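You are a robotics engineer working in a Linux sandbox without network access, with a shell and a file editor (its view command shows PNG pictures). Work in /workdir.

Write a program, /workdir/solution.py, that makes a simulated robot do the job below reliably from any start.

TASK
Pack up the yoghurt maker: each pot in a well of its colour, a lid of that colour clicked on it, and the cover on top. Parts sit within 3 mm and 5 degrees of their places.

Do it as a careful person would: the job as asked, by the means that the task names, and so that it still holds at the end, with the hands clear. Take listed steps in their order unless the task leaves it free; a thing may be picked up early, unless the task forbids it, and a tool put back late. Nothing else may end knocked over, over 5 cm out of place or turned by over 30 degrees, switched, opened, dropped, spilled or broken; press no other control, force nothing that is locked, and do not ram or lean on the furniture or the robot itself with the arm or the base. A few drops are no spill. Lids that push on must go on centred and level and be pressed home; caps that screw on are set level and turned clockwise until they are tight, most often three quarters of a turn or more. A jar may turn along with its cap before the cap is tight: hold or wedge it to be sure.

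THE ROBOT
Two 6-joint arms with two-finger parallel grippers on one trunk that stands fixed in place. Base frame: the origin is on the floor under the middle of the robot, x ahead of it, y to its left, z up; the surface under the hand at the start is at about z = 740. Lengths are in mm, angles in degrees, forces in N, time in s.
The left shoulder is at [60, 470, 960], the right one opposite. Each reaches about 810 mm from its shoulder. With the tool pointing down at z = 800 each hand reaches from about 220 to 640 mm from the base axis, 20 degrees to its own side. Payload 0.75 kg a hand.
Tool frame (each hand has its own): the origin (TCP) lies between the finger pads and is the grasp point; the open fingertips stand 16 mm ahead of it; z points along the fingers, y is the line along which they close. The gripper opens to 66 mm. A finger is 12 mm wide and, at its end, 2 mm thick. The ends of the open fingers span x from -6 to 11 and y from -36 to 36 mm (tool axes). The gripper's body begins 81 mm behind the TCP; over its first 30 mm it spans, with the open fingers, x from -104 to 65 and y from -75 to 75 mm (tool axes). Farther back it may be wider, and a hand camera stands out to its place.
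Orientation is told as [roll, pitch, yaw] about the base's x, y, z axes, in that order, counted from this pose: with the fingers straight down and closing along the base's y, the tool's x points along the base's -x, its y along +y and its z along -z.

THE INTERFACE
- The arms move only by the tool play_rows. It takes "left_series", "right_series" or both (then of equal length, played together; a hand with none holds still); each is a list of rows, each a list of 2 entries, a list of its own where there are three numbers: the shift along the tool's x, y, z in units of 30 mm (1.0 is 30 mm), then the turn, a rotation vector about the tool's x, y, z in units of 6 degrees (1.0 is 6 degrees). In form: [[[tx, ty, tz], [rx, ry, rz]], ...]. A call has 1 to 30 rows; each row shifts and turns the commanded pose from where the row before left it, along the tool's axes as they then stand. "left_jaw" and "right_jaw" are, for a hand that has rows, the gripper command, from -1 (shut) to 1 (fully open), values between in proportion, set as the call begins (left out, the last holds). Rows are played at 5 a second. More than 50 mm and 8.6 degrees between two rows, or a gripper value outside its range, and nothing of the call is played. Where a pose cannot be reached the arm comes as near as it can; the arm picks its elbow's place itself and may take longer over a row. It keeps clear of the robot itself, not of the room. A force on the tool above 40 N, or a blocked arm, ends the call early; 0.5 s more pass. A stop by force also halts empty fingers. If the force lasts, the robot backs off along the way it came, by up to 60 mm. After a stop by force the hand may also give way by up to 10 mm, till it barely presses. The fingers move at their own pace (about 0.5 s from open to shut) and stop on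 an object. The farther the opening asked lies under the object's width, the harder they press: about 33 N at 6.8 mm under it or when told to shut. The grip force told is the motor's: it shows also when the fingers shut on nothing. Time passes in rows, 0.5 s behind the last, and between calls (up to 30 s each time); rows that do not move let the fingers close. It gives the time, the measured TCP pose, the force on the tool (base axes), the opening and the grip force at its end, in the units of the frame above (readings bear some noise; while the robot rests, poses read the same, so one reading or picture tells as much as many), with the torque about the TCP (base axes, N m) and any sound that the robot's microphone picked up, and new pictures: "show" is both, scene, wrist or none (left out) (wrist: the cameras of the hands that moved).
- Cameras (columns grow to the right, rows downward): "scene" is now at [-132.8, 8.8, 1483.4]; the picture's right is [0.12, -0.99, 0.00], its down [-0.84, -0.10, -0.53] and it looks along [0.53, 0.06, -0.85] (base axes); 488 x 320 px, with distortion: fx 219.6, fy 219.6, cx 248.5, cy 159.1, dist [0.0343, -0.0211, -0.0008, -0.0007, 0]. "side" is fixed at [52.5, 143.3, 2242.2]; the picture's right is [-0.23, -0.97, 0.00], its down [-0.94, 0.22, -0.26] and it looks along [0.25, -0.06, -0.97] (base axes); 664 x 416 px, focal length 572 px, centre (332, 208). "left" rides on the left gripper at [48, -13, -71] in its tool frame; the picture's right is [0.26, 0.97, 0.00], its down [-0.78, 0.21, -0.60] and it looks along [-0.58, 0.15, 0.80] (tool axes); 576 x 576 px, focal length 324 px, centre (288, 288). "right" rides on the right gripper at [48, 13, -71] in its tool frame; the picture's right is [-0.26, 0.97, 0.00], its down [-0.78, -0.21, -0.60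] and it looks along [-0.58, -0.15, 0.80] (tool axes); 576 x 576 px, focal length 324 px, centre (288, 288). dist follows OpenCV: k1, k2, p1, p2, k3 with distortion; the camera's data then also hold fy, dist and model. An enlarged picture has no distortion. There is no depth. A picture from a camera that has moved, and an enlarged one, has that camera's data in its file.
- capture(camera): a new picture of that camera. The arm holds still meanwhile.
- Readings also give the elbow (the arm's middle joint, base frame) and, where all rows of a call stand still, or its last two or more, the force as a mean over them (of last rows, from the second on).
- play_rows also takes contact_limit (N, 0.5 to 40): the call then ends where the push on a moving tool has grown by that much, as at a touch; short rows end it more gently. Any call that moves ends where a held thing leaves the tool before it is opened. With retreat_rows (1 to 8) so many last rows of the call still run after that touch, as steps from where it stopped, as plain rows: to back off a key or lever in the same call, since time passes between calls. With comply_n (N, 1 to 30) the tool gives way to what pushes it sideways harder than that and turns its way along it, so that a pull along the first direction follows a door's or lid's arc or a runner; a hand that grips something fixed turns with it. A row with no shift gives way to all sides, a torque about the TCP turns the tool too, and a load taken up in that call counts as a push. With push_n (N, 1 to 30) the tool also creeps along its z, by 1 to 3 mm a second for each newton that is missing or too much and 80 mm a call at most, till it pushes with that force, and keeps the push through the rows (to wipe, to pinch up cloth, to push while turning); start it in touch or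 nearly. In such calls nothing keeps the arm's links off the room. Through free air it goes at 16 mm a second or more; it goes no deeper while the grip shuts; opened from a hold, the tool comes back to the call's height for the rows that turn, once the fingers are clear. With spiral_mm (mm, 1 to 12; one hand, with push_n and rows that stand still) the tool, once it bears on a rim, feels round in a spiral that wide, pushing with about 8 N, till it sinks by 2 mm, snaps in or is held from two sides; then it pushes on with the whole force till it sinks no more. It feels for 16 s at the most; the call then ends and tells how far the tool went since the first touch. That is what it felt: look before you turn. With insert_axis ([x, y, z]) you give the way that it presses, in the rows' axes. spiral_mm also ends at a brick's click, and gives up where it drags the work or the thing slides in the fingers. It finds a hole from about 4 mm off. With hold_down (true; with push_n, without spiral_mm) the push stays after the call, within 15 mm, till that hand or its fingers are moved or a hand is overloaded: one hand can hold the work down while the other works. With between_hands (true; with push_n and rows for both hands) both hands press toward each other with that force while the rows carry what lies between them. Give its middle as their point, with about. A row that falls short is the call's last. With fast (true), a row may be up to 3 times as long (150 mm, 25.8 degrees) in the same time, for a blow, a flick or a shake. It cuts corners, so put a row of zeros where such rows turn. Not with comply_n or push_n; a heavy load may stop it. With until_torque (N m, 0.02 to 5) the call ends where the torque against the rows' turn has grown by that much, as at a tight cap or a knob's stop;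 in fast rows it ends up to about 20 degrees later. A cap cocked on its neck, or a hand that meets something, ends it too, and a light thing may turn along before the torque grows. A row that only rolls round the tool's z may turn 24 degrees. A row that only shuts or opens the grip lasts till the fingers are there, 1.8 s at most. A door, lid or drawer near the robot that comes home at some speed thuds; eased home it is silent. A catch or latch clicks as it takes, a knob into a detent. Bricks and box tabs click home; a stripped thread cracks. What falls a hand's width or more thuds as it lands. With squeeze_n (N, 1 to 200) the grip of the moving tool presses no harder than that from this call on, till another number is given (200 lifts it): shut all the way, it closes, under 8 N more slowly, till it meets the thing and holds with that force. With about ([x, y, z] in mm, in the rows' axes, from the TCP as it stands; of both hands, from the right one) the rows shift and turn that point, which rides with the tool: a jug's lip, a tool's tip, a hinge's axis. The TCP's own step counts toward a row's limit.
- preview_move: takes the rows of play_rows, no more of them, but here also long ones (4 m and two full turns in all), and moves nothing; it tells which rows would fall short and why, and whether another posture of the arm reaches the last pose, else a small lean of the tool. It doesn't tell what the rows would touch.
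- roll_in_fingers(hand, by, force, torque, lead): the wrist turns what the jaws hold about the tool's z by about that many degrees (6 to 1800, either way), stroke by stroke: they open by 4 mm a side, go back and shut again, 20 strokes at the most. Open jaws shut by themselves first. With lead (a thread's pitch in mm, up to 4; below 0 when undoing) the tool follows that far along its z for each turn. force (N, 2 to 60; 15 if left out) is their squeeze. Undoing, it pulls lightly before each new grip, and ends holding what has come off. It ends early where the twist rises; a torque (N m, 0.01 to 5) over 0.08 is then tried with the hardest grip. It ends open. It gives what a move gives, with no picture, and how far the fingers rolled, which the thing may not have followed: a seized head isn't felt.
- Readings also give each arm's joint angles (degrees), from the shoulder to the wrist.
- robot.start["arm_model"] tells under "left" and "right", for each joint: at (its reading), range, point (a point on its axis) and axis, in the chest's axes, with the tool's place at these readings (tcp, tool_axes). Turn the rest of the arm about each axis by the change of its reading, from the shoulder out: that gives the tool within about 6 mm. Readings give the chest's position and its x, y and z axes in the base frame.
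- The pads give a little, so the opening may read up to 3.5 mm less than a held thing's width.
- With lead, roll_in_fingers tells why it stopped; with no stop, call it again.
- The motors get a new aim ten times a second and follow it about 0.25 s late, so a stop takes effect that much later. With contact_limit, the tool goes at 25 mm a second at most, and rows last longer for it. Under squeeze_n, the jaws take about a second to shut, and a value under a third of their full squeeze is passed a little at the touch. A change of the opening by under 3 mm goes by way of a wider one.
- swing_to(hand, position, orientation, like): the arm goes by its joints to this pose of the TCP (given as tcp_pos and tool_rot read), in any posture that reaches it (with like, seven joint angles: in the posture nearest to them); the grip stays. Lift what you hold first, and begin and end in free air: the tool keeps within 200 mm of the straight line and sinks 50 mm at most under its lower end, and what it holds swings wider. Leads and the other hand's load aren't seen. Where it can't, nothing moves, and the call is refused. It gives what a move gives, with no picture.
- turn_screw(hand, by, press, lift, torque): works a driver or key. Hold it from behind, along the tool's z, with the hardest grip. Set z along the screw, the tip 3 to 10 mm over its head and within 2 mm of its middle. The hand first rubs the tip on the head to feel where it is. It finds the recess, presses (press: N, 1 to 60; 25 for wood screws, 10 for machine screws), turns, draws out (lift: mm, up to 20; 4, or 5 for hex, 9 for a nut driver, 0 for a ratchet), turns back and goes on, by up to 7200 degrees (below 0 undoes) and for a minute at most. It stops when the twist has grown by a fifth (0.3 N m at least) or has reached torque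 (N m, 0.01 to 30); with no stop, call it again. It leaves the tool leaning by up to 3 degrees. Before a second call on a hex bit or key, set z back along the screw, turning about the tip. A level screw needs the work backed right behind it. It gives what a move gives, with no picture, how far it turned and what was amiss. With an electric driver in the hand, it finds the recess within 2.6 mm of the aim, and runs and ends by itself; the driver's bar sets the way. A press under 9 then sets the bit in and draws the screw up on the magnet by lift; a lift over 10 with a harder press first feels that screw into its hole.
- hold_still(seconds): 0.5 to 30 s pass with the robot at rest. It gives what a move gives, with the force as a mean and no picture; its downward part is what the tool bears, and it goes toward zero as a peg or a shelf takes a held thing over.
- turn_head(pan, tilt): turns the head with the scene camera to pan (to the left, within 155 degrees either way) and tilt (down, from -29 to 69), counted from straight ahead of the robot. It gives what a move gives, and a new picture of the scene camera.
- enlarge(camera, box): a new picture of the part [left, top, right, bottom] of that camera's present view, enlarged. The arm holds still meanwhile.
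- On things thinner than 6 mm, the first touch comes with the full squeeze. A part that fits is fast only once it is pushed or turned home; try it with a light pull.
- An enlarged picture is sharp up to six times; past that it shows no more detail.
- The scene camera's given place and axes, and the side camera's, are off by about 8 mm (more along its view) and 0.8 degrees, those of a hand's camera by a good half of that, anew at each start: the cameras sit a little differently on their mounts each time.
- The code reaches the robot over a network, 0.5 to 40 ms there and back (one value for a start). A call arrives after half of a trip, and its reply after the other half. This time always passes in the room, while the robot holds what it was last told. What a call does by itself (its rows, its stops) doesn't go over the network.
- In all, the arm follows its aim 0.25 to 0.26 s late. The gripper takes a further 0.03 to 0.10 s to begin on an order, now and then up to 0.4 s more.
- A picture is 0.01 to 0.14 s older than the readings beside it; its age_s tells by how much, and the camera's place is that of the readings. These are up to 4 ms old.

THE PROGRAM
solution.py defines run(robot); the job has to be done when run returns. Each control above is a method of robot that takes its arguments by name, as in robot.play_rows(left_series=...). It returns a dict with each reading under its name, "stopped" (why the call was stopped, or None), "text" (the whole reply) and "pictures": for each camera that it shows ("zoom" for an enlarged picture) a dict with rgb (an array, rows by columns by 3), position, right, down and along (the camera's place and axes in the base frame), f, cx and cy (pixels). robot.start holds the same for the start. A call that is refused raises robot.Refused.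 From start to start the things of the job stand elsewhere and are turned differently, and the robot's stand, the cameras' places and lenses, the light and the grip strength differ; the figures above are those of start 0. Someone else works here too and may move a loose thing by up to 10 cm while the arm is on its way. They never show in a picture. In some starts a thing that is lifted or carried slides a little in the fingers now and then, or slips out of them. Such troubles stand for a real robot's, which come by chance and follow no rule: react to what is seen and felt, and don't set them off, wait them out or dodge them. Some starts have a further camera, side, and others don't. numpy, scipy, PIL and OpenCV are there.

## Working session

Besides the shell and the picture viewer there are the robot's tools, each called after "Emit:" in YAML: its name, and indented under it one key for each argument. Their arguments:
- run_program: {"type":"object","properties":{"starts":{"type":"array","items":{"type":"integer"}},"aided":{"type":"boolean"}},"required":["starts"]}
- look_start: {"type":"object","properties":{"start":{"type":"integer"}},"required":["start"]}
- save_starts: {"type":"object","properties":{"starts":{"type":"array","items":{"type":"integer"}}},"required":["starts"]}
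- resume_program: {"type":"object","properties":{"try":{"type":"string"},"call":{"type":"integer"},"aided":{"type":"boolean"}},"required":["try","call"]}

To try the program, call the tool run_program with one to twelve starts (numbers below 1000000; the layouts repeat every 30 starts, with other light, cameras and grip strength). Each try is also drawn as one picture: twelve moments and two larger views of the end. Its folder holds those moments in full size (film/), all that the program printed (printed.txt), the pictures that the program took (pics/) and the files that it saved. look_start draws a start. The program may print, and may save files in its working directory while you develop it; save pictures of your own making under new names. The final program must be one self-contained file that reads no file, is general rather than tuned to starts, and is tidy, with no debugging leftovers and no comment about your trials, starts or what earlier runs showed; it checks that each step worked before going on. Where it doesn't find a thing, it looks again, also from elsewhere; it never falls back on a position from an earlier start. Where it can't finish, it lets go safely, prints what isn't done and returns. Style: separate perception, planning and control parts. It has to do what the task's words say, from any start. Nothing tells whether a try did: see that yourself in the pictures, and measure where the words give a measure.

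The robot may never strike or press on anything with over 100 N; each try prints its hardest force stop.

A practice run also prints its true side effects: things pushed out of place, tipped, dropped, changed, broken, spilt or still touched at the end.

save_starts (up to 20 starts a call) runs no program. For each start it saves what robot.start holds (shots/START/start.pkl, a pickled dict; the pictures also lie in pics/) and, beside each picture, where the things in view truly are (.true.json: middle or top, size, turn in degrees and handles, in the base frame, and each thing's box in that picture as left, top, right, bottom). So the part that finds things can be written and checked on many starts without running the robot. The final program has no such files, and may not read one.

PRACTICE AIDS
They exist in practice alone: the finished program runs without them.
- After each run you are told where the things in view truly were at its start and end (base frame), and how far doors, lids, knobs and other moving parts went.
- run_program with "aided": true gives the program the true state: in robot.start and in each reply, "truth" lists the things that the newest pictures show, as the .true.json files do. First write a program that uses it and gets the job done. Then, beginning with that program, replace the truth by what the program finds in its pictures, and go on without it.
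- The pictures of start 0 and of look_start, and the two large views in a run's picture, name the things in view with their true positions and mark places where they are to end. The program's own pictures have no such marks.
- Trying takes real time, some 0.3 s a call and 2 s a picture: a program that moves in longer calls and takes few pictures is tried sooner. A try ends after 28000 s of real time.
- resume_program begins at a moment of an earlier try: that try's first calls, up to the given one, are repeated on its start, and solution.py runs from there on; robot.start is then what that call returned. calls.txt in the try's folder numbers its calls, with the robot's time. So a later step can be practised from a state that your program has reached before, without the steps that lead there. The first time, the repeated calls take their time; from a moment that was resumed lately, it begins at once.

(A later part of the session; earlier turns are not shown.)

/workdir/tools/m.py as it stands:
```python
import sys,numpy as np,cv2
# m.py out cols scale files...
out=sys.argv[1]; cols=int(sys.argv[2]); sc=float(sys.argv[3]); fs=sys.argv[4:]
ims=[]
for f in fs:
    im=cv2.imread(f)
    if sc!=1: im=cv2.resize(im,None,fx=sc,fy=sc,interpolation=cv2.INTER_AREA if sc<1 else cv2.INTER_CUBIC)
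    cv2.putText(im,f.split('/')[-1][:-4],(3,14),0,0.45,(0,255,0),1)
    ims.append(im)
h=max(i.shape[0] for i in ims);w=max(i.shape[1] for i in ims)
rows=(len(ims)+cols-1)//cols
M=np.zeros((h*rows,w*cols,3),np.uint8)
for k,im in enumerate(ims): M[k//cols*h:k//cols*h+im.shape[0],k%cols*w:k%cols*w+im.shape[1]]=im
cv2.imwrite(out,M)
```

```bash
cd /workdir; cat > tools/kin.py <<'E'
import numpy as np, pickle
from scipy.spatial.transform import Rotation as Rot
R0=np.diag([-1.,1,-1])
def Rx(a): c,s=np.cos(a),np.sin(a); return np.array([[1,0,0],[0,c,-s],[0,s,c]])
def Ry(a): c,s=np.cos(a),np.sin(a); return np.array([[c,0,s],[0,1,0],[-s,0,c]])
def Rz(a): c,s=np.cos(a),np.sin(a); return np.array([[c,-s,0],[s,c,0],[0,0,1]])
def T(R,p): M=np.eye(4); M[:3,:3]=R; M[:3,3]=p; return M
def rv(R): return Rot.from_matrix(R).as_rotvec()
def ex(v): return Rot.from_rotvec(v).as_matrix()
def pose(r,h): return T(Rot.from_euler('xyz',r[h+'_tool_rot'],degrees=True).as_matrix()@R0,r[h+'_tcp_pos'])
SG={'left':-1,'right':1}
L1=np.hypot(59.55,300);A1=np.arctan2(59.55,300);L2=300;L3=199.75
def fk(q,h):
    s=SG[h]; q=np.radians(q); S=np.array([60,-s*470,960.])
    A=Rz(s*q[0]); E=S+A@Ry(q[1]+A1)@[0,0,L1]; B=A@Ry(q[1]+q[2]); W=E+B@[0,0,L2]
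    R=B@Rz(s*q[3])@Ry(q[4])@Rz(s*q[5]); return T(R,W+R[:,2]*L3)
def ik(M,h):
    s=SG[h]; W=M[:3,3]-M[:3,2]*L3-np.array([60,-s*470,960.])
    a=np.arctan2(W[1],W[0]); r=np.hypot(W[0],W[1]); D=np.linalg.norm(W)
    th=np.arccos(np.clip((D*D-L1*L1-L2*L2)/(2*L1*L2),-1,1))
    u=np.arctan2(r,W[2])-np.arctan2(L2*np.sin(th),L1+L2*np.cos(th))
    Q=(Rz(a)@Ry(u+th)).T@M[:3,:3]
    return np.degrees([s*a,u-A1,th+A1,s*np.arctan2(Q[1,2],Q[0,2]),np.arccos(np.clip(Q[2,2],-1,1)),s*np.arctan2(Q[2,1],-Q[2,0])])
def joints(r,h): return np.delete(np.array(r[h+'_joint angles']),2)
def ori(head,pitch,roll=0): return Rz(np.radians(head))@Ry(-np.radians(pitch))@R0@Rz(np.radians(roll))
def radial(p,h): return np.degrees(np.arctan2(p[1]+SG[h]*470,p[0]-60))
def camT(p):
    R=np.array([p['right'],p['down'],p['along']]).T; u,_,vt=np.linalg.svd(R); return T(u@vt,p['position'])
class Arm:
    def __init__(s,robot,h,log): s.r=robot; s.h=h; s.last=robot.start; s.cmd=pose(robot.start,h); s.log=log
    def rows(s,path):
        out=[]
        for M in path:
            D=np.linalg.inv(s.cmd)@M; out.append([list(D[:3,3]/30),list(np.degrees(rv(D[:3,:3]))/6)]); s.cmd=M
        return out
    def play(s,path,tag='',jaw=None,**kw):
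        rows=s.rows(path)
        for i in range(0,len(rows),30):
            k=dict(kw)
            if i+30<len(rows): k.pop('show',None)
            if jaw is not None: k[s.h+'_jaw']=jaw
            s.last=s.r.play_rows(**{s.h+'_series':rows[i:i+30]},**k)
            if s.last['stopped']: print('STOP',s.last['stopped'])
        s.log.append(dict(tag=tag,h=s.h,path=[M.copy() for M in path],cmd=s.cmd.copy(),r=s.last)); return s.last
    def line(s,M,step=40,hold=0,**kw):
        A=s.cmd; v=rv(A[:3,:3].T@M[:3,:3]); n=max(1,int(np.ceil(max(np.linalg.norm(M[:3,3]-A[:3,3])/step,np.degrees(np.linalg.norm(v))/8))))
        return s.play([T(A[:3,:3]@ex(v*k/n),A[:3,3]+(M[:3,3]-A[:3,3])*k/n) for k in range(1,n+1)]+[M]*hold,**kw)
    def jline(s,q,hold=0,**kw):
        q0=ik(s.cmd,s.h); n=1
        while True:
            P=[fk(q0+(np.array(q)-q0)*k/n,s.h) for k in range(n+1)]
            if all(np.linalg.norm(a[:3,3]-b[:3,3])<40 and np.linalg.norm(rv(a[:3,:3].T@b[:3,:3]))<np.radians(8.3) for a,b in zip(P,P[1:])): break
            n+=1
        return s.play(P[1:]+[P[-1]]*hold,**kw)
E
cat > exp1.py <<'E'
def run(robot):
    log=[]; L=Arm(robot,'left',log); R=Arm(robot,'right',log)
    rng=np.random.default_rng(0)
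    b=[t for t in robot.start['truth'] if 'base' in t['name']][0]; c=np.array(b['centre'][:2])
    try:
        R.jline([-10,-10,100,0,90,0])
        def look(pitch,dh,roll,z,off=(0,0),**kw):
            Rm=ori(radial(c,'left')+dh,pitch,roll)
            cam=np.array([48,-13,-71.]); al=Rm@np.array([-.58,.15,.8]); al=al/np.linalg.norm(al)
            d=Rm@np.array([-.2,.08,.97]); cz=z+(Rm@cam)[2]; camp=np.array([c[0]+off[0],c[1]+off[1],785])-d*(785-cz)/d[2]
            M=T(Rm,camp-Rm@cam); q=ik(M,'left'); print(np.round(M[:3,3]),np.round(q))
            return L.jline(q,hold=2,show='wrist',tag='look',**kw)
        for a in [(0,0,0,960),(0,0,0,900),(0,0,45,900),(0,0,90,900),(0,0,140,900),(0,0,-45,900),(0,0,-90,900),(0,0,-150,900),(20,-15,180,920),(35,-15,180,930),(20,0,0,920),(40,0,0,920),(0,0,0,1000),(-20,0,0,950),(0,0,0,880)]:
            look(*a)
        # small steps, with pictures
        M=L.cmd.copy()
        for d in [(0,0,20),(0,0,-20),(15,0,0),(-15,0,0),(0,15,0),(0,-15,0)]:
            M=M.copy(); M[:3,3]+=d; L.line(M,hold=2,show='wrist',tag='step')
        q=ik(L.cmd,'left'); q[1]-=10; L.jline(q)
        for j in range(6):
            for d in [3,-.25,-.25,-.5,-.5,-.5,-1,-3,.25,.25,.5,.5,.5,1]:
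                q[j]+=d; L.jline(q,tag='j%d'%j)
            for k in range(3): L.jline(q,hold=4,tag='j%d hold'%j)
    finally:
        pickle.dump(log,open('log.pkl','wb'))
E
cat tools/kin.py exp1.py > solution.py
```

```text
(no output)
```

Emit:
run_program:
  starts: [13,29]
  aided: true

```text
start 13: the program ran to its end; ended at 136 s after 125 calls; force stops 0; side effects: none; picture: runs/004_start13/film.png
truly, at the start (base frame, mm): yoghurt maker base middle [471.0, 79.0, 767.0], turned -90.0 degrees; yoghurt pot middle [449.0, -302.0, 782.0], turned -90.0 degrees; yoghurt pot middle [319.0, -263.0, 782.0], turned 152.0 degrees; yoghurt pot middle [449.0, -118.0, 782.0], turned -90.0 degrees; yoghurt pot middle [608.0, -366.0, 778.0], turned -116.0 degrees; yoghurt pot middle [465.0, -215.0, 782.0], turned 7.0 degrees; yoghurt pot middle [636.0, -89.0, 774.0], turned -15.0 degrees; clear cover middle [497.0, 370.0, 790.0], turned -90.0 degrees; pot lid middle [331.0, 392.0, 756.0], turned -35.0 degrees; pot lid middle [351.0, -148.0, 756.0], turned -33.0 degrees; pot lid middle [329.0, 494.0, 756.0], turned 134.0 degrees; pot lid middle [418.0, -435.0, 748.0], turned 149.0 degrees; pot lid middle [648.0, -271.0, 748.0], turned -135.0 degrees; pot lid middle [353.0, 261.0, 756.0], turned 157.0 degrees; parts board middle [449.0, -210.0, 744.0], turned -90.0 degrees; parts board middle [449.0, 370.0, 744.0], turned -90.0 degrees
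truly, at the end (base frame, mm): yoghurt maker base middle [471.0, 79.0, 767.0], turned -90.0 degrees; yoghurt pot middle [449.0, -302.0, 782.0], turned -90.0 degrees; yoghurt pot middle [319.0, -263.0, 782.0], turned 152.0 degrees; yoghurt pot middle [449.0, -118.0, 782.0], turned -90.0 degrees; yoghurt pot middle [608.0, -366.0, 778.0], turned -116.0 degrees; yoghurt pot middle [465.0, -215.0, 782.0], turned 7.0 degrees; yoghurt pot middle [636.0, -89.0, 774.0], turned -15.0 degrees; clear cover middle [497.0, 370.0, 790.0], turned -90.0 degrees; pot lid middle [331.0, 392.0, 756.0], turned -35.0 degrees; pot lid middle [351.0, -148.0, 756.0], turned -33.0 degrees; pot lid middle [329.0, 494.0, 756.0], turned 134.0 degrees; pot lid middle [418.0, -435.0, 748.0], turned 149.0 degrees; pot lid middle [648.0, -271.0, 748.0], turned -135.0 degrees; pot lid middle [353.0, 261.0, 756.0], turned 157.0 degrees; yoghurt maker leaflet middle [786.0, 48.0, 873.0], turned -88.0 degrees; parts board middle [449.0, -210.0, 744.0], turned -90.0 degrees
[464.  76. 960.] [ 44.  51.  29.  -0. 101.   1.]
[476.  71. 900.] [44. 54. 34. -0. 92.  0.]
[469.  69. 900.] [ 44.  52.  38.  -0.  90. -44.]
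[463.  74. 900.] [ 45.  49.  43.  -0.  88. -89.]
[462.  82. 900.] [  44.   47.   48.   -0.   86. -140.]
[481.  77. 900.] [43. 53. 35. -0. 91. 44.]
[479.  84. 900.] [43. 51. 40. -0. 89. 89.]
[471.  89. 900.] [ 43.  47.  47.  -0.  86. 149.]
[448. 127. 920.] [ 39.  23.  88.   8.  51. 156.]
[426. 167. 930.] [ 34.  10. 111.  28.  30. 134.]
[435. 107. 920.] [44. 23. 87. -0. 50.  1.]
[380. 155. 920.] [ 45.   4. 123.  -4.  13.   5.]
[ 456.   79. 1000.] [ 45.  55.  11.  -0. 113.   1.]
[507.  34. 950.] [ 44.  64.  11.   0. 124.   1.]
[481.  69. 880.] [44. 56. 35. -0. 90.  0.]

start 29: the program ran to its end; ended at 138 s after 125 calls; force stops 0; side effects: none; picture: runs/004_start29/film.png
truly, at the start (base frame, mm): yoghurt maker base middle [469.0, 80.0, 767.0], turned -90.0 degrees; yoghurt pot middle [460.0, -500.0, 774.0], turned -35.0 degrees; yoghurt pot middle [530.0, -369.0, 780.0], turned 127.0 degrees; yoghurt pot middle [635.0, 65.0, 774.0], turned 13.0 degrees; yoghurt pot middle [431.0, -291.0, 782.0], turned -119.0 degrees; yoghurt pot middle [747.0, -207.0, 774.0], turned 34.0 degrees; yoghurt pot middle [557.0, -128.0, 782.0], turned 0.0 degrees; clear cover middle [497.0, 370.0, 790.0], turned -90.0 degrees; pot lid middle [344.0, 370.0, 756.0], turned -90.0 degrees; pot lid middle [310.0, -110.0, 756.0], turned 36.0 degrees; pot lid middle [343.0, 577.0, 748.0], turned -156.0 degrees; pot lid middle [328.0, -210.0, 756.0], turned -91.0 degrees; pot lid middle [429.0, -137.0, 756.0], turned 179.0 degrees; pot lid middle [329.0, 252.0, 756.0], turned 168.0 degrees; parts board middle [426.0, -212.0, 744.0], turned -91.0 degrees; parts board middle [449.0, 370.0, 744.0], turned -90.0 degrees
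truly, at the end (base frame, mm): yoghurt maker base middle [469.0, 80.0, 767.0], turned -90.0 degrees; yoghurt pot middle [460.0, -500.0, 774.0], turned -35.0 degrees; yoghurt pot middle [530.0, -369.0, 780.0], turned 127.0 degrees; yoghurt pot middle [635.0, 65.0, 774.0], turned 13.0 degrees; yoghurt pot middle [431.0, -291.0, 782.0], turned -119.0 degrees; yoghurt pot middle [747.0, -207.0, 774.0], turned 34.0 degrees; yoghurt pot middle [557.0, -128.0, 782.0], turned 0.0 degrees; clear cover middle [497.0, 370.0, 790.0], turned -90.0 degrees; pot lid middle [344.0, 370.0, 756.0], turned -90.0 degrees; pot lid middle [310.0, -110.0, 756.0], turned 36.0 degrees; pot lid middle [343.0, 577.0, 748.0], turned -156.0 degrees; pot lid middle [328.0, -210.0, 756.0], turned -91.0 degrees; pot lid middle [429.0, -137.0, 756.0], turned 179.0 degrees; pot lid middle [329.0, 252.0, 756.0], turned 168.0 degrees; yoghurt maker leaflet middle [787.0, 119.0, 873.0], turned -88.0 degrees; parts board middle [426.0, -212.0, 744.0], turned -91.0 degrees
[462.  77. 960.] [ 44.  49.  31.  -0. 100.   1.]
[474.  72. 900.] [44. 53. 36. -0. 91.  0.]
[467.  70. 900.] [ 44.  51.  40.  -0.  89. -44.]
[461.  75. 900.] [ 45.  48.  45.  -0.  87. -89.]
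[460.  83. 900.] [  44.   46.   49.   -0.   85. -140.]
[479.  78. 900.] [43. 52. 37. -0. 91. 44.]
[477.  85. 900.] [43. 50. 42. -0. 88. 89.]
[469.  90. 900.] [ 43.  47.  48.  -0.  86. 149.]
[446. 128. 920.] [ 39.  23.  88.   9.  51. 156.]
[424. 168. 930.] [ 34.  10. 111.  29.  30. 134.]
[433. 108. 920.] [44. 23. 88. -0. 49.  1.]
[378. 156. 920.] [ 45.   4. 123.  -4.  13.   5.]
[ 454.   80. 1000.] [ 45.  51.  20.  -0. 109.   1.]
[505.  35. 950.] [ 44.  64.  11.   0. 124.   1.]
[478.  70. 880.] [44. 55. 37. -0. 89.  0.]
```

```bash
cd /workdir; ls runs runs/*13
```

```text
runs:
003_start0
004_start13
004_start29

runs/004_start13:
calls.txt
film
film.png
log.pkl
pics
printed.txt
solution.py
```

```bash
cd /workdir; P=runs/004_start13/pics; ls $P | grep left.png | tr '\n' ' '; python3 tools/m.py views/a.png 4 0.7 $(ls $P/*left.png | sed -n '2,4p;6p;10,13p')
cat > tools/an1.py <<'E'
import sys; sys.path.insert(0,'tools')
from kin import *
np.set_printoptions(precision=2,suppress=True,linewidth=200)
log=pickle.load(open(sys.argv[1]+'/log.pkl','rb'))
for e in log:
    h=e['h'];r=e['r']; M=pose(r,h); qc=ik(e['cmd'],h); qm=ik(M,h); q=joints(r,h)
    if e['tag'] in('look','step'): print(e['tag'],'q',q,'ik-q',qm-q,'cmd-q',qc-qm,'dp',M[:3,3]-e['cmd'][:3,3],r[h+'_wrist_force'])
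for j in range(6):
    print('joint',j)
    print(' cmd',np.array([ik(e['cmd'],'left')[j] for e in log if e['tag'].startswith('j%d'%j)]))
    print(' c-q',np.array([ik(e['cmd'],'left')[j]-ik(pose(e['r'],'left'),'left')[j] for e in log if e['tag'].startswith('j%d'%j)]))
E
python3 tools/an1.py runs/004_start13;python3 tools/an1.py runs/004_start29 | tail -18
```

```text
000_left.png 002_left.png 004_left.png 005_left.png 006_left.png 008_left.png 009_left.png 011_left.png 012_left.png 013_left.png 015_left.png 016_left.png 018_left.png 019_left.png 020_left.png 022_left.png 023_left.png 024_left.png 025_left.png 027_left.png 028_left.png 029_left.png look q [ 44.4  51.   27.7   0.2 101.4   1.2] ik-q [ 0.   -0.13  0.33  0.01 -0.21  0.04] cmd-q [-0.09 -0.19  0.58 -0.21 -0.49 -0.5 ] dp [-1.3 -1.   1.1] [-10.0, 10.4, -2.4]
look q [44.1 54.1 32.2  0.2 93.3  0.6] ik-q [-0.04  0.01 -0.09 -0.    0.08  0.07] cmd-q [-0.25 -0.37  2.19 -0.2  -1.41 -0.44] dp [-0.98 -3.55  7.7 ] [0.7, -0.9, 3.1]
look q [ 44.2  53.8  36.2   0.   91.2 -44. ] ik-q [-0.03  0.1  -0.14  0.09  0.04  0.08] cmd-q [ 0.25 -2.13  2.   -0.09 -1.07 -0.23] dp [  2.1   1.  -10.9] [9.4, -9.1, 0.5]
look q [ 44.3  50.3  42.9   0.1  87.8 -89. ] ik-q [-0.    0.08 -0.19  0.02  0.1   0.09] cmd-q [ 0.25 -1.46  0.75 -0.12 -0.29 -0.11] dp [  1.55   1.38 -10.5 ] [8.0, -8.1, -0.2]
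look q [  44.2   47.9   47.3    0.1   85.6 -139.3] ik-q [ 0.04  0.03  0.02  0.05 -0.06  0.03] cmd-q [-0.22 -1.21  0.26 -0.15  0.15 -0.27] dp [ -1.72  -2.04 -10.4 ] [11.0, -11.0, -0.7]
look q [43.3 54.4 32.9  0.  92.8 44.1] ik-q [ 0.06 -0.01 -0.01 -0.   -0.07  0.06] cmd-q [-0.3  -1.19  2.45  0.   -1.26  0.33] dp [-0.3 -3.9  0.8] [4.4, -4.0, 1.8]
look q [42.9 52.4 38.7  0.3 90.4 88.5] ik-q [-0.02  0.01  0.03 -0.04 -0.03  0.08] cmd-q [-0.28 -1.76  1.47 -0.26 -1.22  0.45] dp [-3.25 -2.08 -9.8 ] [-3.0, 2.2, -3.0]
look q [ 42.8  48.7  45.8   0.3  86.4 148.7] ik-q [ 0.06  0.02 -0.05 -0.06  0.09  0.04] cmd-q [ 0.02 -1.44  0.8  -0.24 -0.32  0.56] dp [-0.22 -0.72 -9.9 ] [10.7, -10.7, 0.4]
look q [ 39.5  24.1  87.1   8.7  51.  155.9] ik-q [-0.   -0.04  0.1  -0.04 -0.07  0.12] cmd-q [-0.48 -1.07  0.35 -0.17 -0.08  0.14] dp [-2.65 -4.09 -7.6 ] [6.2, -5.8, -0.9]
look q [ 34.4  10.8 109.9  28.3  30.6 134.9] ik-q [-0.03 -0.01  0.04  0.06  0.01  0.01] cmd-q [-0.49 -0.92  0.56  0.04 -0.36 -0.58] dp [-1.63 -4.38 -4.6 ] [5.9, -5.7, -0.7]
look q [43.9 22.9 87.5  0.2 49.8  0.6] ik-q [-0.05 -0.07  0.07 -0.01 -0.11 -0.02] cmd-q [ 0.3   0.38 -0.39 -0.45 -0.09  0.13] dp [-0.36  2.52  1.  ] [-5.4, 5.1, -1.1]
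look q [ 44.4   4.8 122.9  -3.2  12.8   4. ] ik-q [-0.01 -0.03 -0.    0.18 -0.15 -0.13] cmd-q [ 0.54 -0.41 -0.01 -0.94  0.13  1.04] dp [ 2.44  2.52 -3.  ] [5.6, -3.8, -1.7]
look q [ 44.4  53.6  15.    0.1 110.    1.4] ik-q [-0.   -0.21  0.37 -0.03 -0.26  0.02] cmd-q [ 0.26  2.07 -4.14 -0.07  3.57 -0.33] dp [ 5.05 -1.7   0.1 ] [-4.5, 4.2, -0.6]
look q [ 44.4  61.8  15.6   0.3 120.2   1. ] ik-q [ 0.01 -0.25  0.54  0.02 -0.4   0.02] cmd-q [-0.24  2.84 -4.92 -0.07  4.58 -0.32] dp [ 3.07 -6.36  1.19] [-0.2, -1.0, 2.1]
look q [43.9 58.1 32.4  0.1 89.3  0.1] ik-q [-0.02  0.08 -0.12 -0.    0.04  0.07] cmd-q [-0.24 -2.64  2.35 -0.1   0.49 -0.11] dp [  2.4   -6.11 -14.6 ] [8.5, -9.3, -1.3]
step q [43.8 57.9 28.8  0.1 93.2  0.1] ik-q [ 0.04  0.11 -0.22 -0.    0.11  0.04] cmd-q [-0.2  -2.13  1.56 -0.1   0.67 -0.08] dp [  1.8   -5.01 -13.5 ] [-3.6, 2.2, -2.6]
step q [43.8 57.6 33.4  0.1 88.7  0.1] ik-q [ 0.04  0.05  0.01 -0.    0.04  0.04] cmd-q [-0.2  -2.11  1.22 -0.1   1.09 -0.07] dp [  1.9   -5.11 -15.1 ] [12.8, -12.4, -0.1]
step q [42.8 64.7 16.8  0.1 97.2 -0.6] ik-q [ 0.05 -0.1   0.28  0.02 -0.18 -0.04] cmd-q [-0.21 -1.72  3.14 -0.12 -0.13 -0.3 ] dp [ 2.6  -5.91 -1.4 ] [-5.8, 5.3, 0.9]
step q [43.4 58.3 32.2  0.1 89.3 -0.2] ik-q [ 0.01 -0.13  0.27  0.   -0.14  0.1 ] cmd-q [ 0.23 -2.63  2.16 -0.1   0.67  0.16] dp [  5.7   -2.61 -15.5 ] [12.4, -11.5, -0.9]
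step q [42.7 54.  40.5  0.1 85.3 -0.8] ik-q [ 0.06 -0.11  0.12  0.   -0.1   0.05] cmd-q [-0.21 -2.52  2.03 -0.1   0.79 -0.27] dp [  3.3   -6.41 -14.6 ] [12.3, -11.0, -1.4]
step q [43.4 57.1 31.7  0.1 90.  -0.2] ik-q [-0.   -0.01  0.01  0.   -0.1  -0.  ] cmd-q [ 0.24 -1.55  2.92 -0.1  -0.07  0.27] dp [ 7.   -3.71 -0.4 ] [-11.0, 10.9, -1.2]
joint 0
 cmd [46.64 46.39 46.14 45.64 45.14 44.64 43.64 40.64 40.89 41.14 41.64 42.14 42.64 43.64 43.64 43.64 43.64]
 c-q [ 0.05 -0.2  -0.33 -0.3  -0.3  -0.17 -0.15  0.15  0.39  0.27  0.21  0.21  0.21  0.17  0.13  0.12  0.1 ]
joint 1
 cmd [48.54 48.29 48.04 47.54 47.04 46.54 45.54 42.54 42.79 43.04 43.54 44.04 44.54 45.54 45.54 45.54 45.54]
 c-q [ 1.08  0.5   0.23 -0.27 -0.93 -1.22 -1.27 -0.8  -0.4  -0.11  0.47  0.92  0.76  0.77  0.59  0.72  0.65]
joint 2
 cmd [37.63 37.38 37.13 36.63 36.13 35.63 34.63 31.63 31.88 32.13 32.63 33.13 33.63 34.63 34.63 34.63 34.63]
 c-q [-0.34 -0.98 -0.04 -0.63 -0.93 -1.61 -1.24 -2.04 -1.74 -1.61 -1.77 -1.7  -0.48 -0.57 -0.59 -0.71 -0.81]
joint 3
 cmd [ 3.    2.75  2.5   2.    1.5   1.   -0.   -3.   -2.75 -2.5  -2.   -1.5  -1.   -0.   -0.   -0.   -0.  ]
 c-q [ 0.26 -0.09 -0.24 -0.35 -0.35 -0.34 -0.35 -0.44 -0.11  0.14  0.24  0.34 -0.06  0.44  0.34  0.34  0.35]
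joint 4
 cmd [92.83 92.58 92.33 91.83 91.33 90.83 89.83 86.83 87.08 87.33 87.83 88.33 88.83 89.83 89.83 89.83 89.83]
 c-q [2.11 1.2  1.84 1.73 1.28 1.59 2.01 1.32 1.68 2.54 1.58 1.9  1.85 1.47 1.17 1.09 1.26]
joint 5
 cmd [ 3.07  2.82  2.57  2.07  1.57  1.07  0.07 -2.93 -2.68 -2.43 -1.93 -1.43 -0.93  0.07  0.07  0.07  0.07]
 c-q [ 0.26 -0.06 -0.31 -0.4  -0.62 -0.46 -0.47 -0.53 -0.15  0.11  0.4   0.03  0.32  0.05 -0.06 -0.07 -0.08]
joint 0
 cmd [46.71 46.46 46.21 45.71 45.21 44.71 43.71 40.71 40.96 41.21 41.71 42.21 42.71 43.71 43.71 43.71 43.71]
 c-q [-0.36 -0.32 -0.35 -0.27 -0.43 -0.18 -0.2   0.15  0.42  0.38  0.41  0.3   0.27  0.17  0.15  0.14  0.12]
joint 1
 cmd [47.57 47.32 47.07 46.57 46.07 45.57 44.57 41.57 41.82 42.07 42.57 43.07 43.57 44.57 44.57 44.57 44.57]
 c-q [ 0.38 -0.23 -0.76 -1.28 -1.89 -2.03 -2.41 -2.06 -1.84 -1.57 -1.03 -0.56 -0.1  -0.47 -0.53 -0.53 -0.55]
joint 2
 cmd [39.51 39.26 39.01 38.51 38.01 37.51 36.51 33.51 33.76 34.01 34.51 35.01 35.51 36.51 36.51 36.51 36.51]
 c-q [1.16 1.   1.28 1.19 1.23 1.28 1.83 1.37 1.24 1.38 1.99 0.94 1.39 0.92 0.83 0.68 0.93]
joint 3
 cmd [ 3.    2.75  2.5   2.    1.5   1.   -0.   -3.   -2.75 -2.5  -2.   -1.5  -1.   -0.   -0.   -0.   -0.  ]
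 c-q [ 0.12 -0.23 -0.28 -0.18 -0.07 -0.58 -0.17 -0.48 -0.12  0.13 -0.09  0.11  0.11  0.01  0.01  0.01  0.01]
joint 4
 cmd [91.92 91.67 91.42 90.92 90.42 89.92 88.92 85.92 86.17 86.42 86.92 87.42 87.92 88.92 88.92 88.92 88.92]
 c-q [-0.82 -1.36 -1.11 -1.45 -1.24 -0.47 -0.19 -0.83 -0.44 -0.55  0.15 -0.48 -0.43 -0.26 -0.2  -0.23 -0.22]
joint 5
 cmd [ 3.07  2.82  2.57  2.07  1.57  1.07  0.07 -2.93 -2.68 -2.43 -1.93 -1.43 -0.93  0.07  0.07  0.07  0.07]
 c-q [ 0.22 -0.01 -0.22 -0.45 -0.26 -0.56 -0.39 -0.51 -0.14  0.11  0.37  0.66  0.52  0.53  0.25  0.22  0.12]
```

View /workdir/views/a.png

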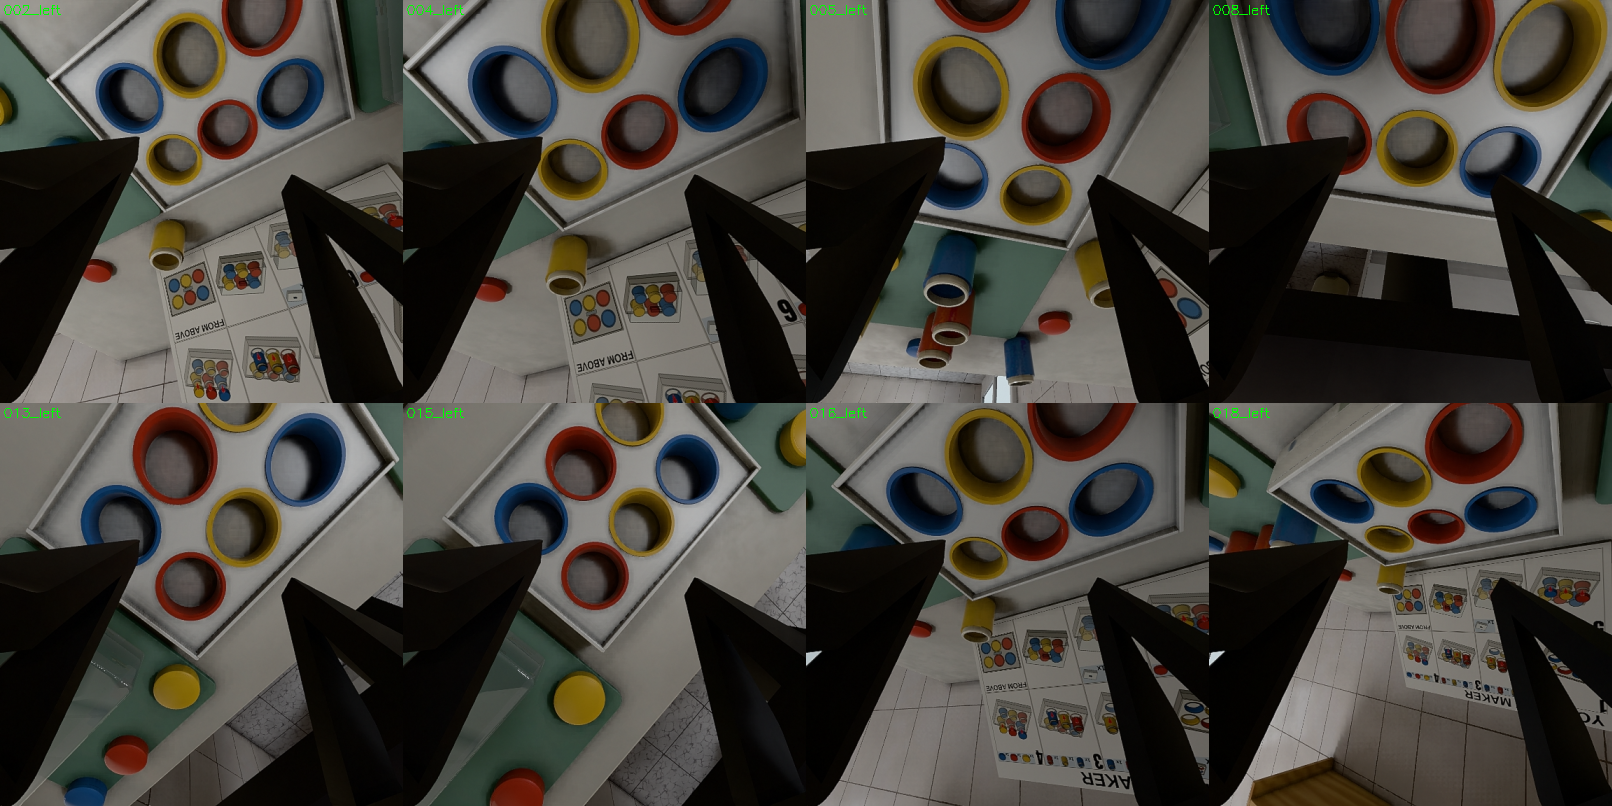

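```bash
cd /workdir; python3 - <<'E'
import cv2,numpy as np
def g(im): return (255*(im/255.)**0.6).astype(np.uint8)
a=cv2.imread('runs/004_start13/pics/018_left.png')[0:260,60:560]
b=cv2.imread('runs/003_start0/pics/005_zoom.png')[20:280,76:576]
cv2.imwrite('views/a.png',cv2.resize(g(np.vstack([a,b])),None,fx=2.4,fy=2.4,interpolation=cv2.INTER_CUBIC))
E
```

```text
(no output)
```

View /workdir/views/a.png

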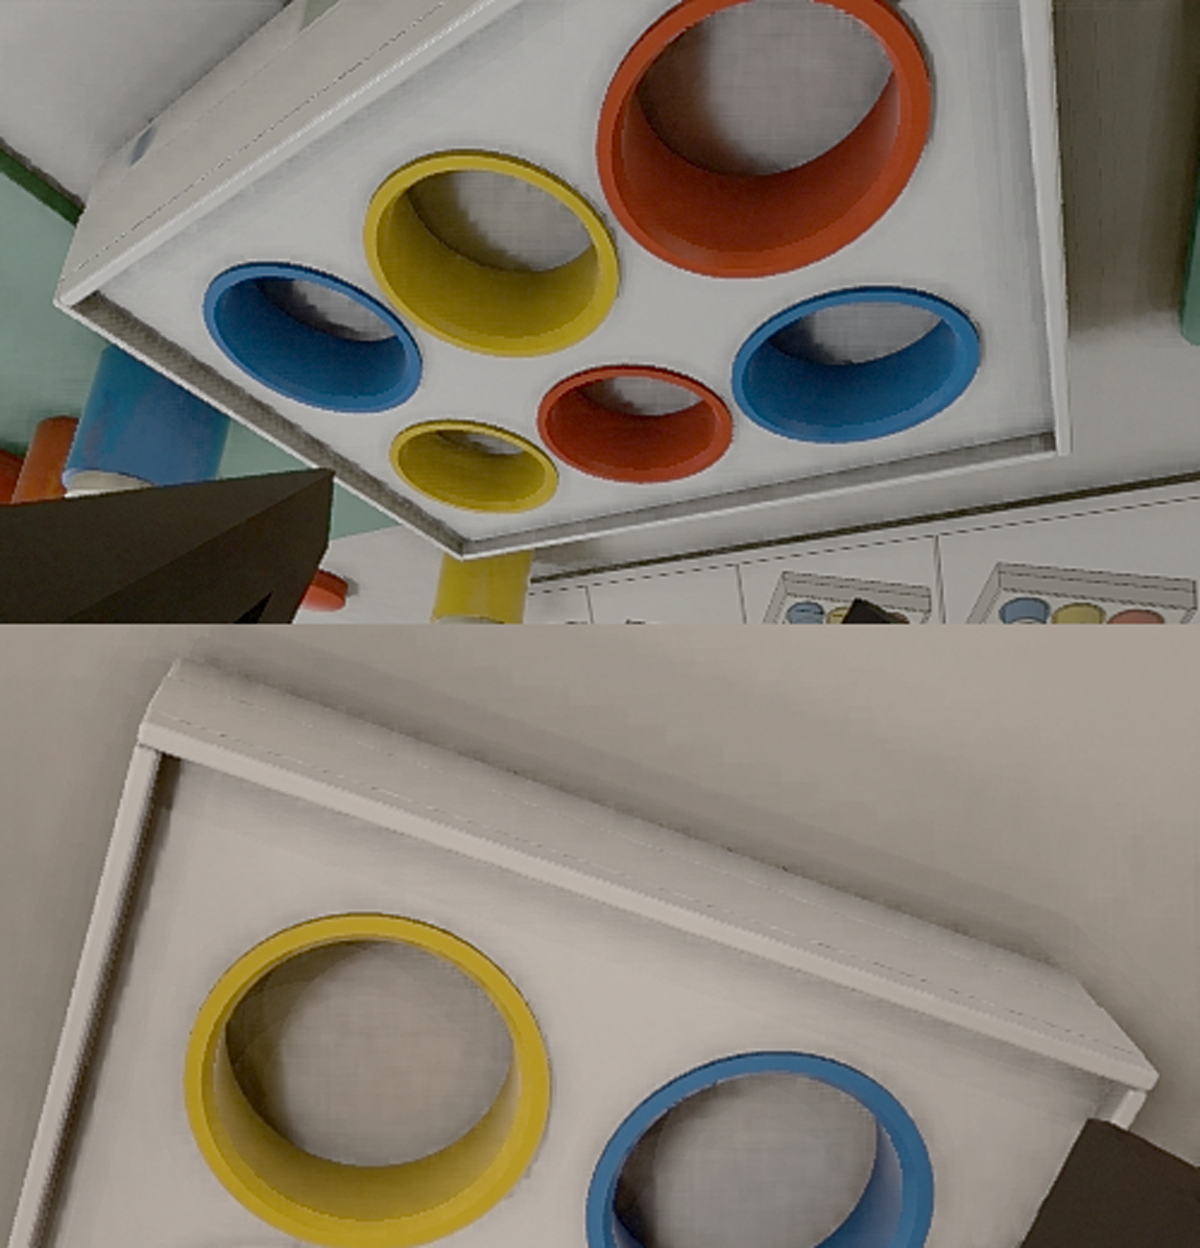

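```bash
cd /workdir; cat > tools/col.py <<'E'
import pickle,numpy as np,cv2
# log-chroma scatter per start for hand cameras
tiles=[]
for i in range(0,30):
    s=pickle.load(open(f'shots/{i}/start.pkl','rb'))
    im=np.vstack([s['pictures'][c]['rgb'] for c in('left','right')]).astype(np.float32)
    im=cv2.GaussianBlur(im,(0,0),1)
    p=im.reshape(-1,3); p=p[p.max(1)>35]
    S=p.sum(1); u=(p[:,0]-p[:,2])/S; v=(p[:,1]-(p[:,0]+p[:,2])/2)/S
    N=220
    x=np.clip(((u+.9)/1.8*N).astype(int),0,N-1); y=np.clip(((.45-v)/.9*N).astype(int),0,N-1)
    H=np.zeros((N,N)); np.add.at(H,(y,x),1); C=np.zeros((N,N,3)); np.add.at(C,(y,x),p)
    t=C/np.maximum(C.max(2,keepdims=True),1)*np.clip(np.log1p(H)/4,0,1)[...,None]*255
    t=t.astype(np.uint8); t[N//2,::4]=128; t[::4,N//2]=128; t[0]=t[:,0]=90
    cv2.putText(t,str(i),(3,14),0,.45,(255,255,255),1); tiles.append(t)
M=np.vstack([np.hstack(tiles[k*6:k*6+6]) for k in range(5)]); cv2.imwrite('views/a.png',M[...,::-1])
E
python3 tools/col.py
```

```text
(no output)
```

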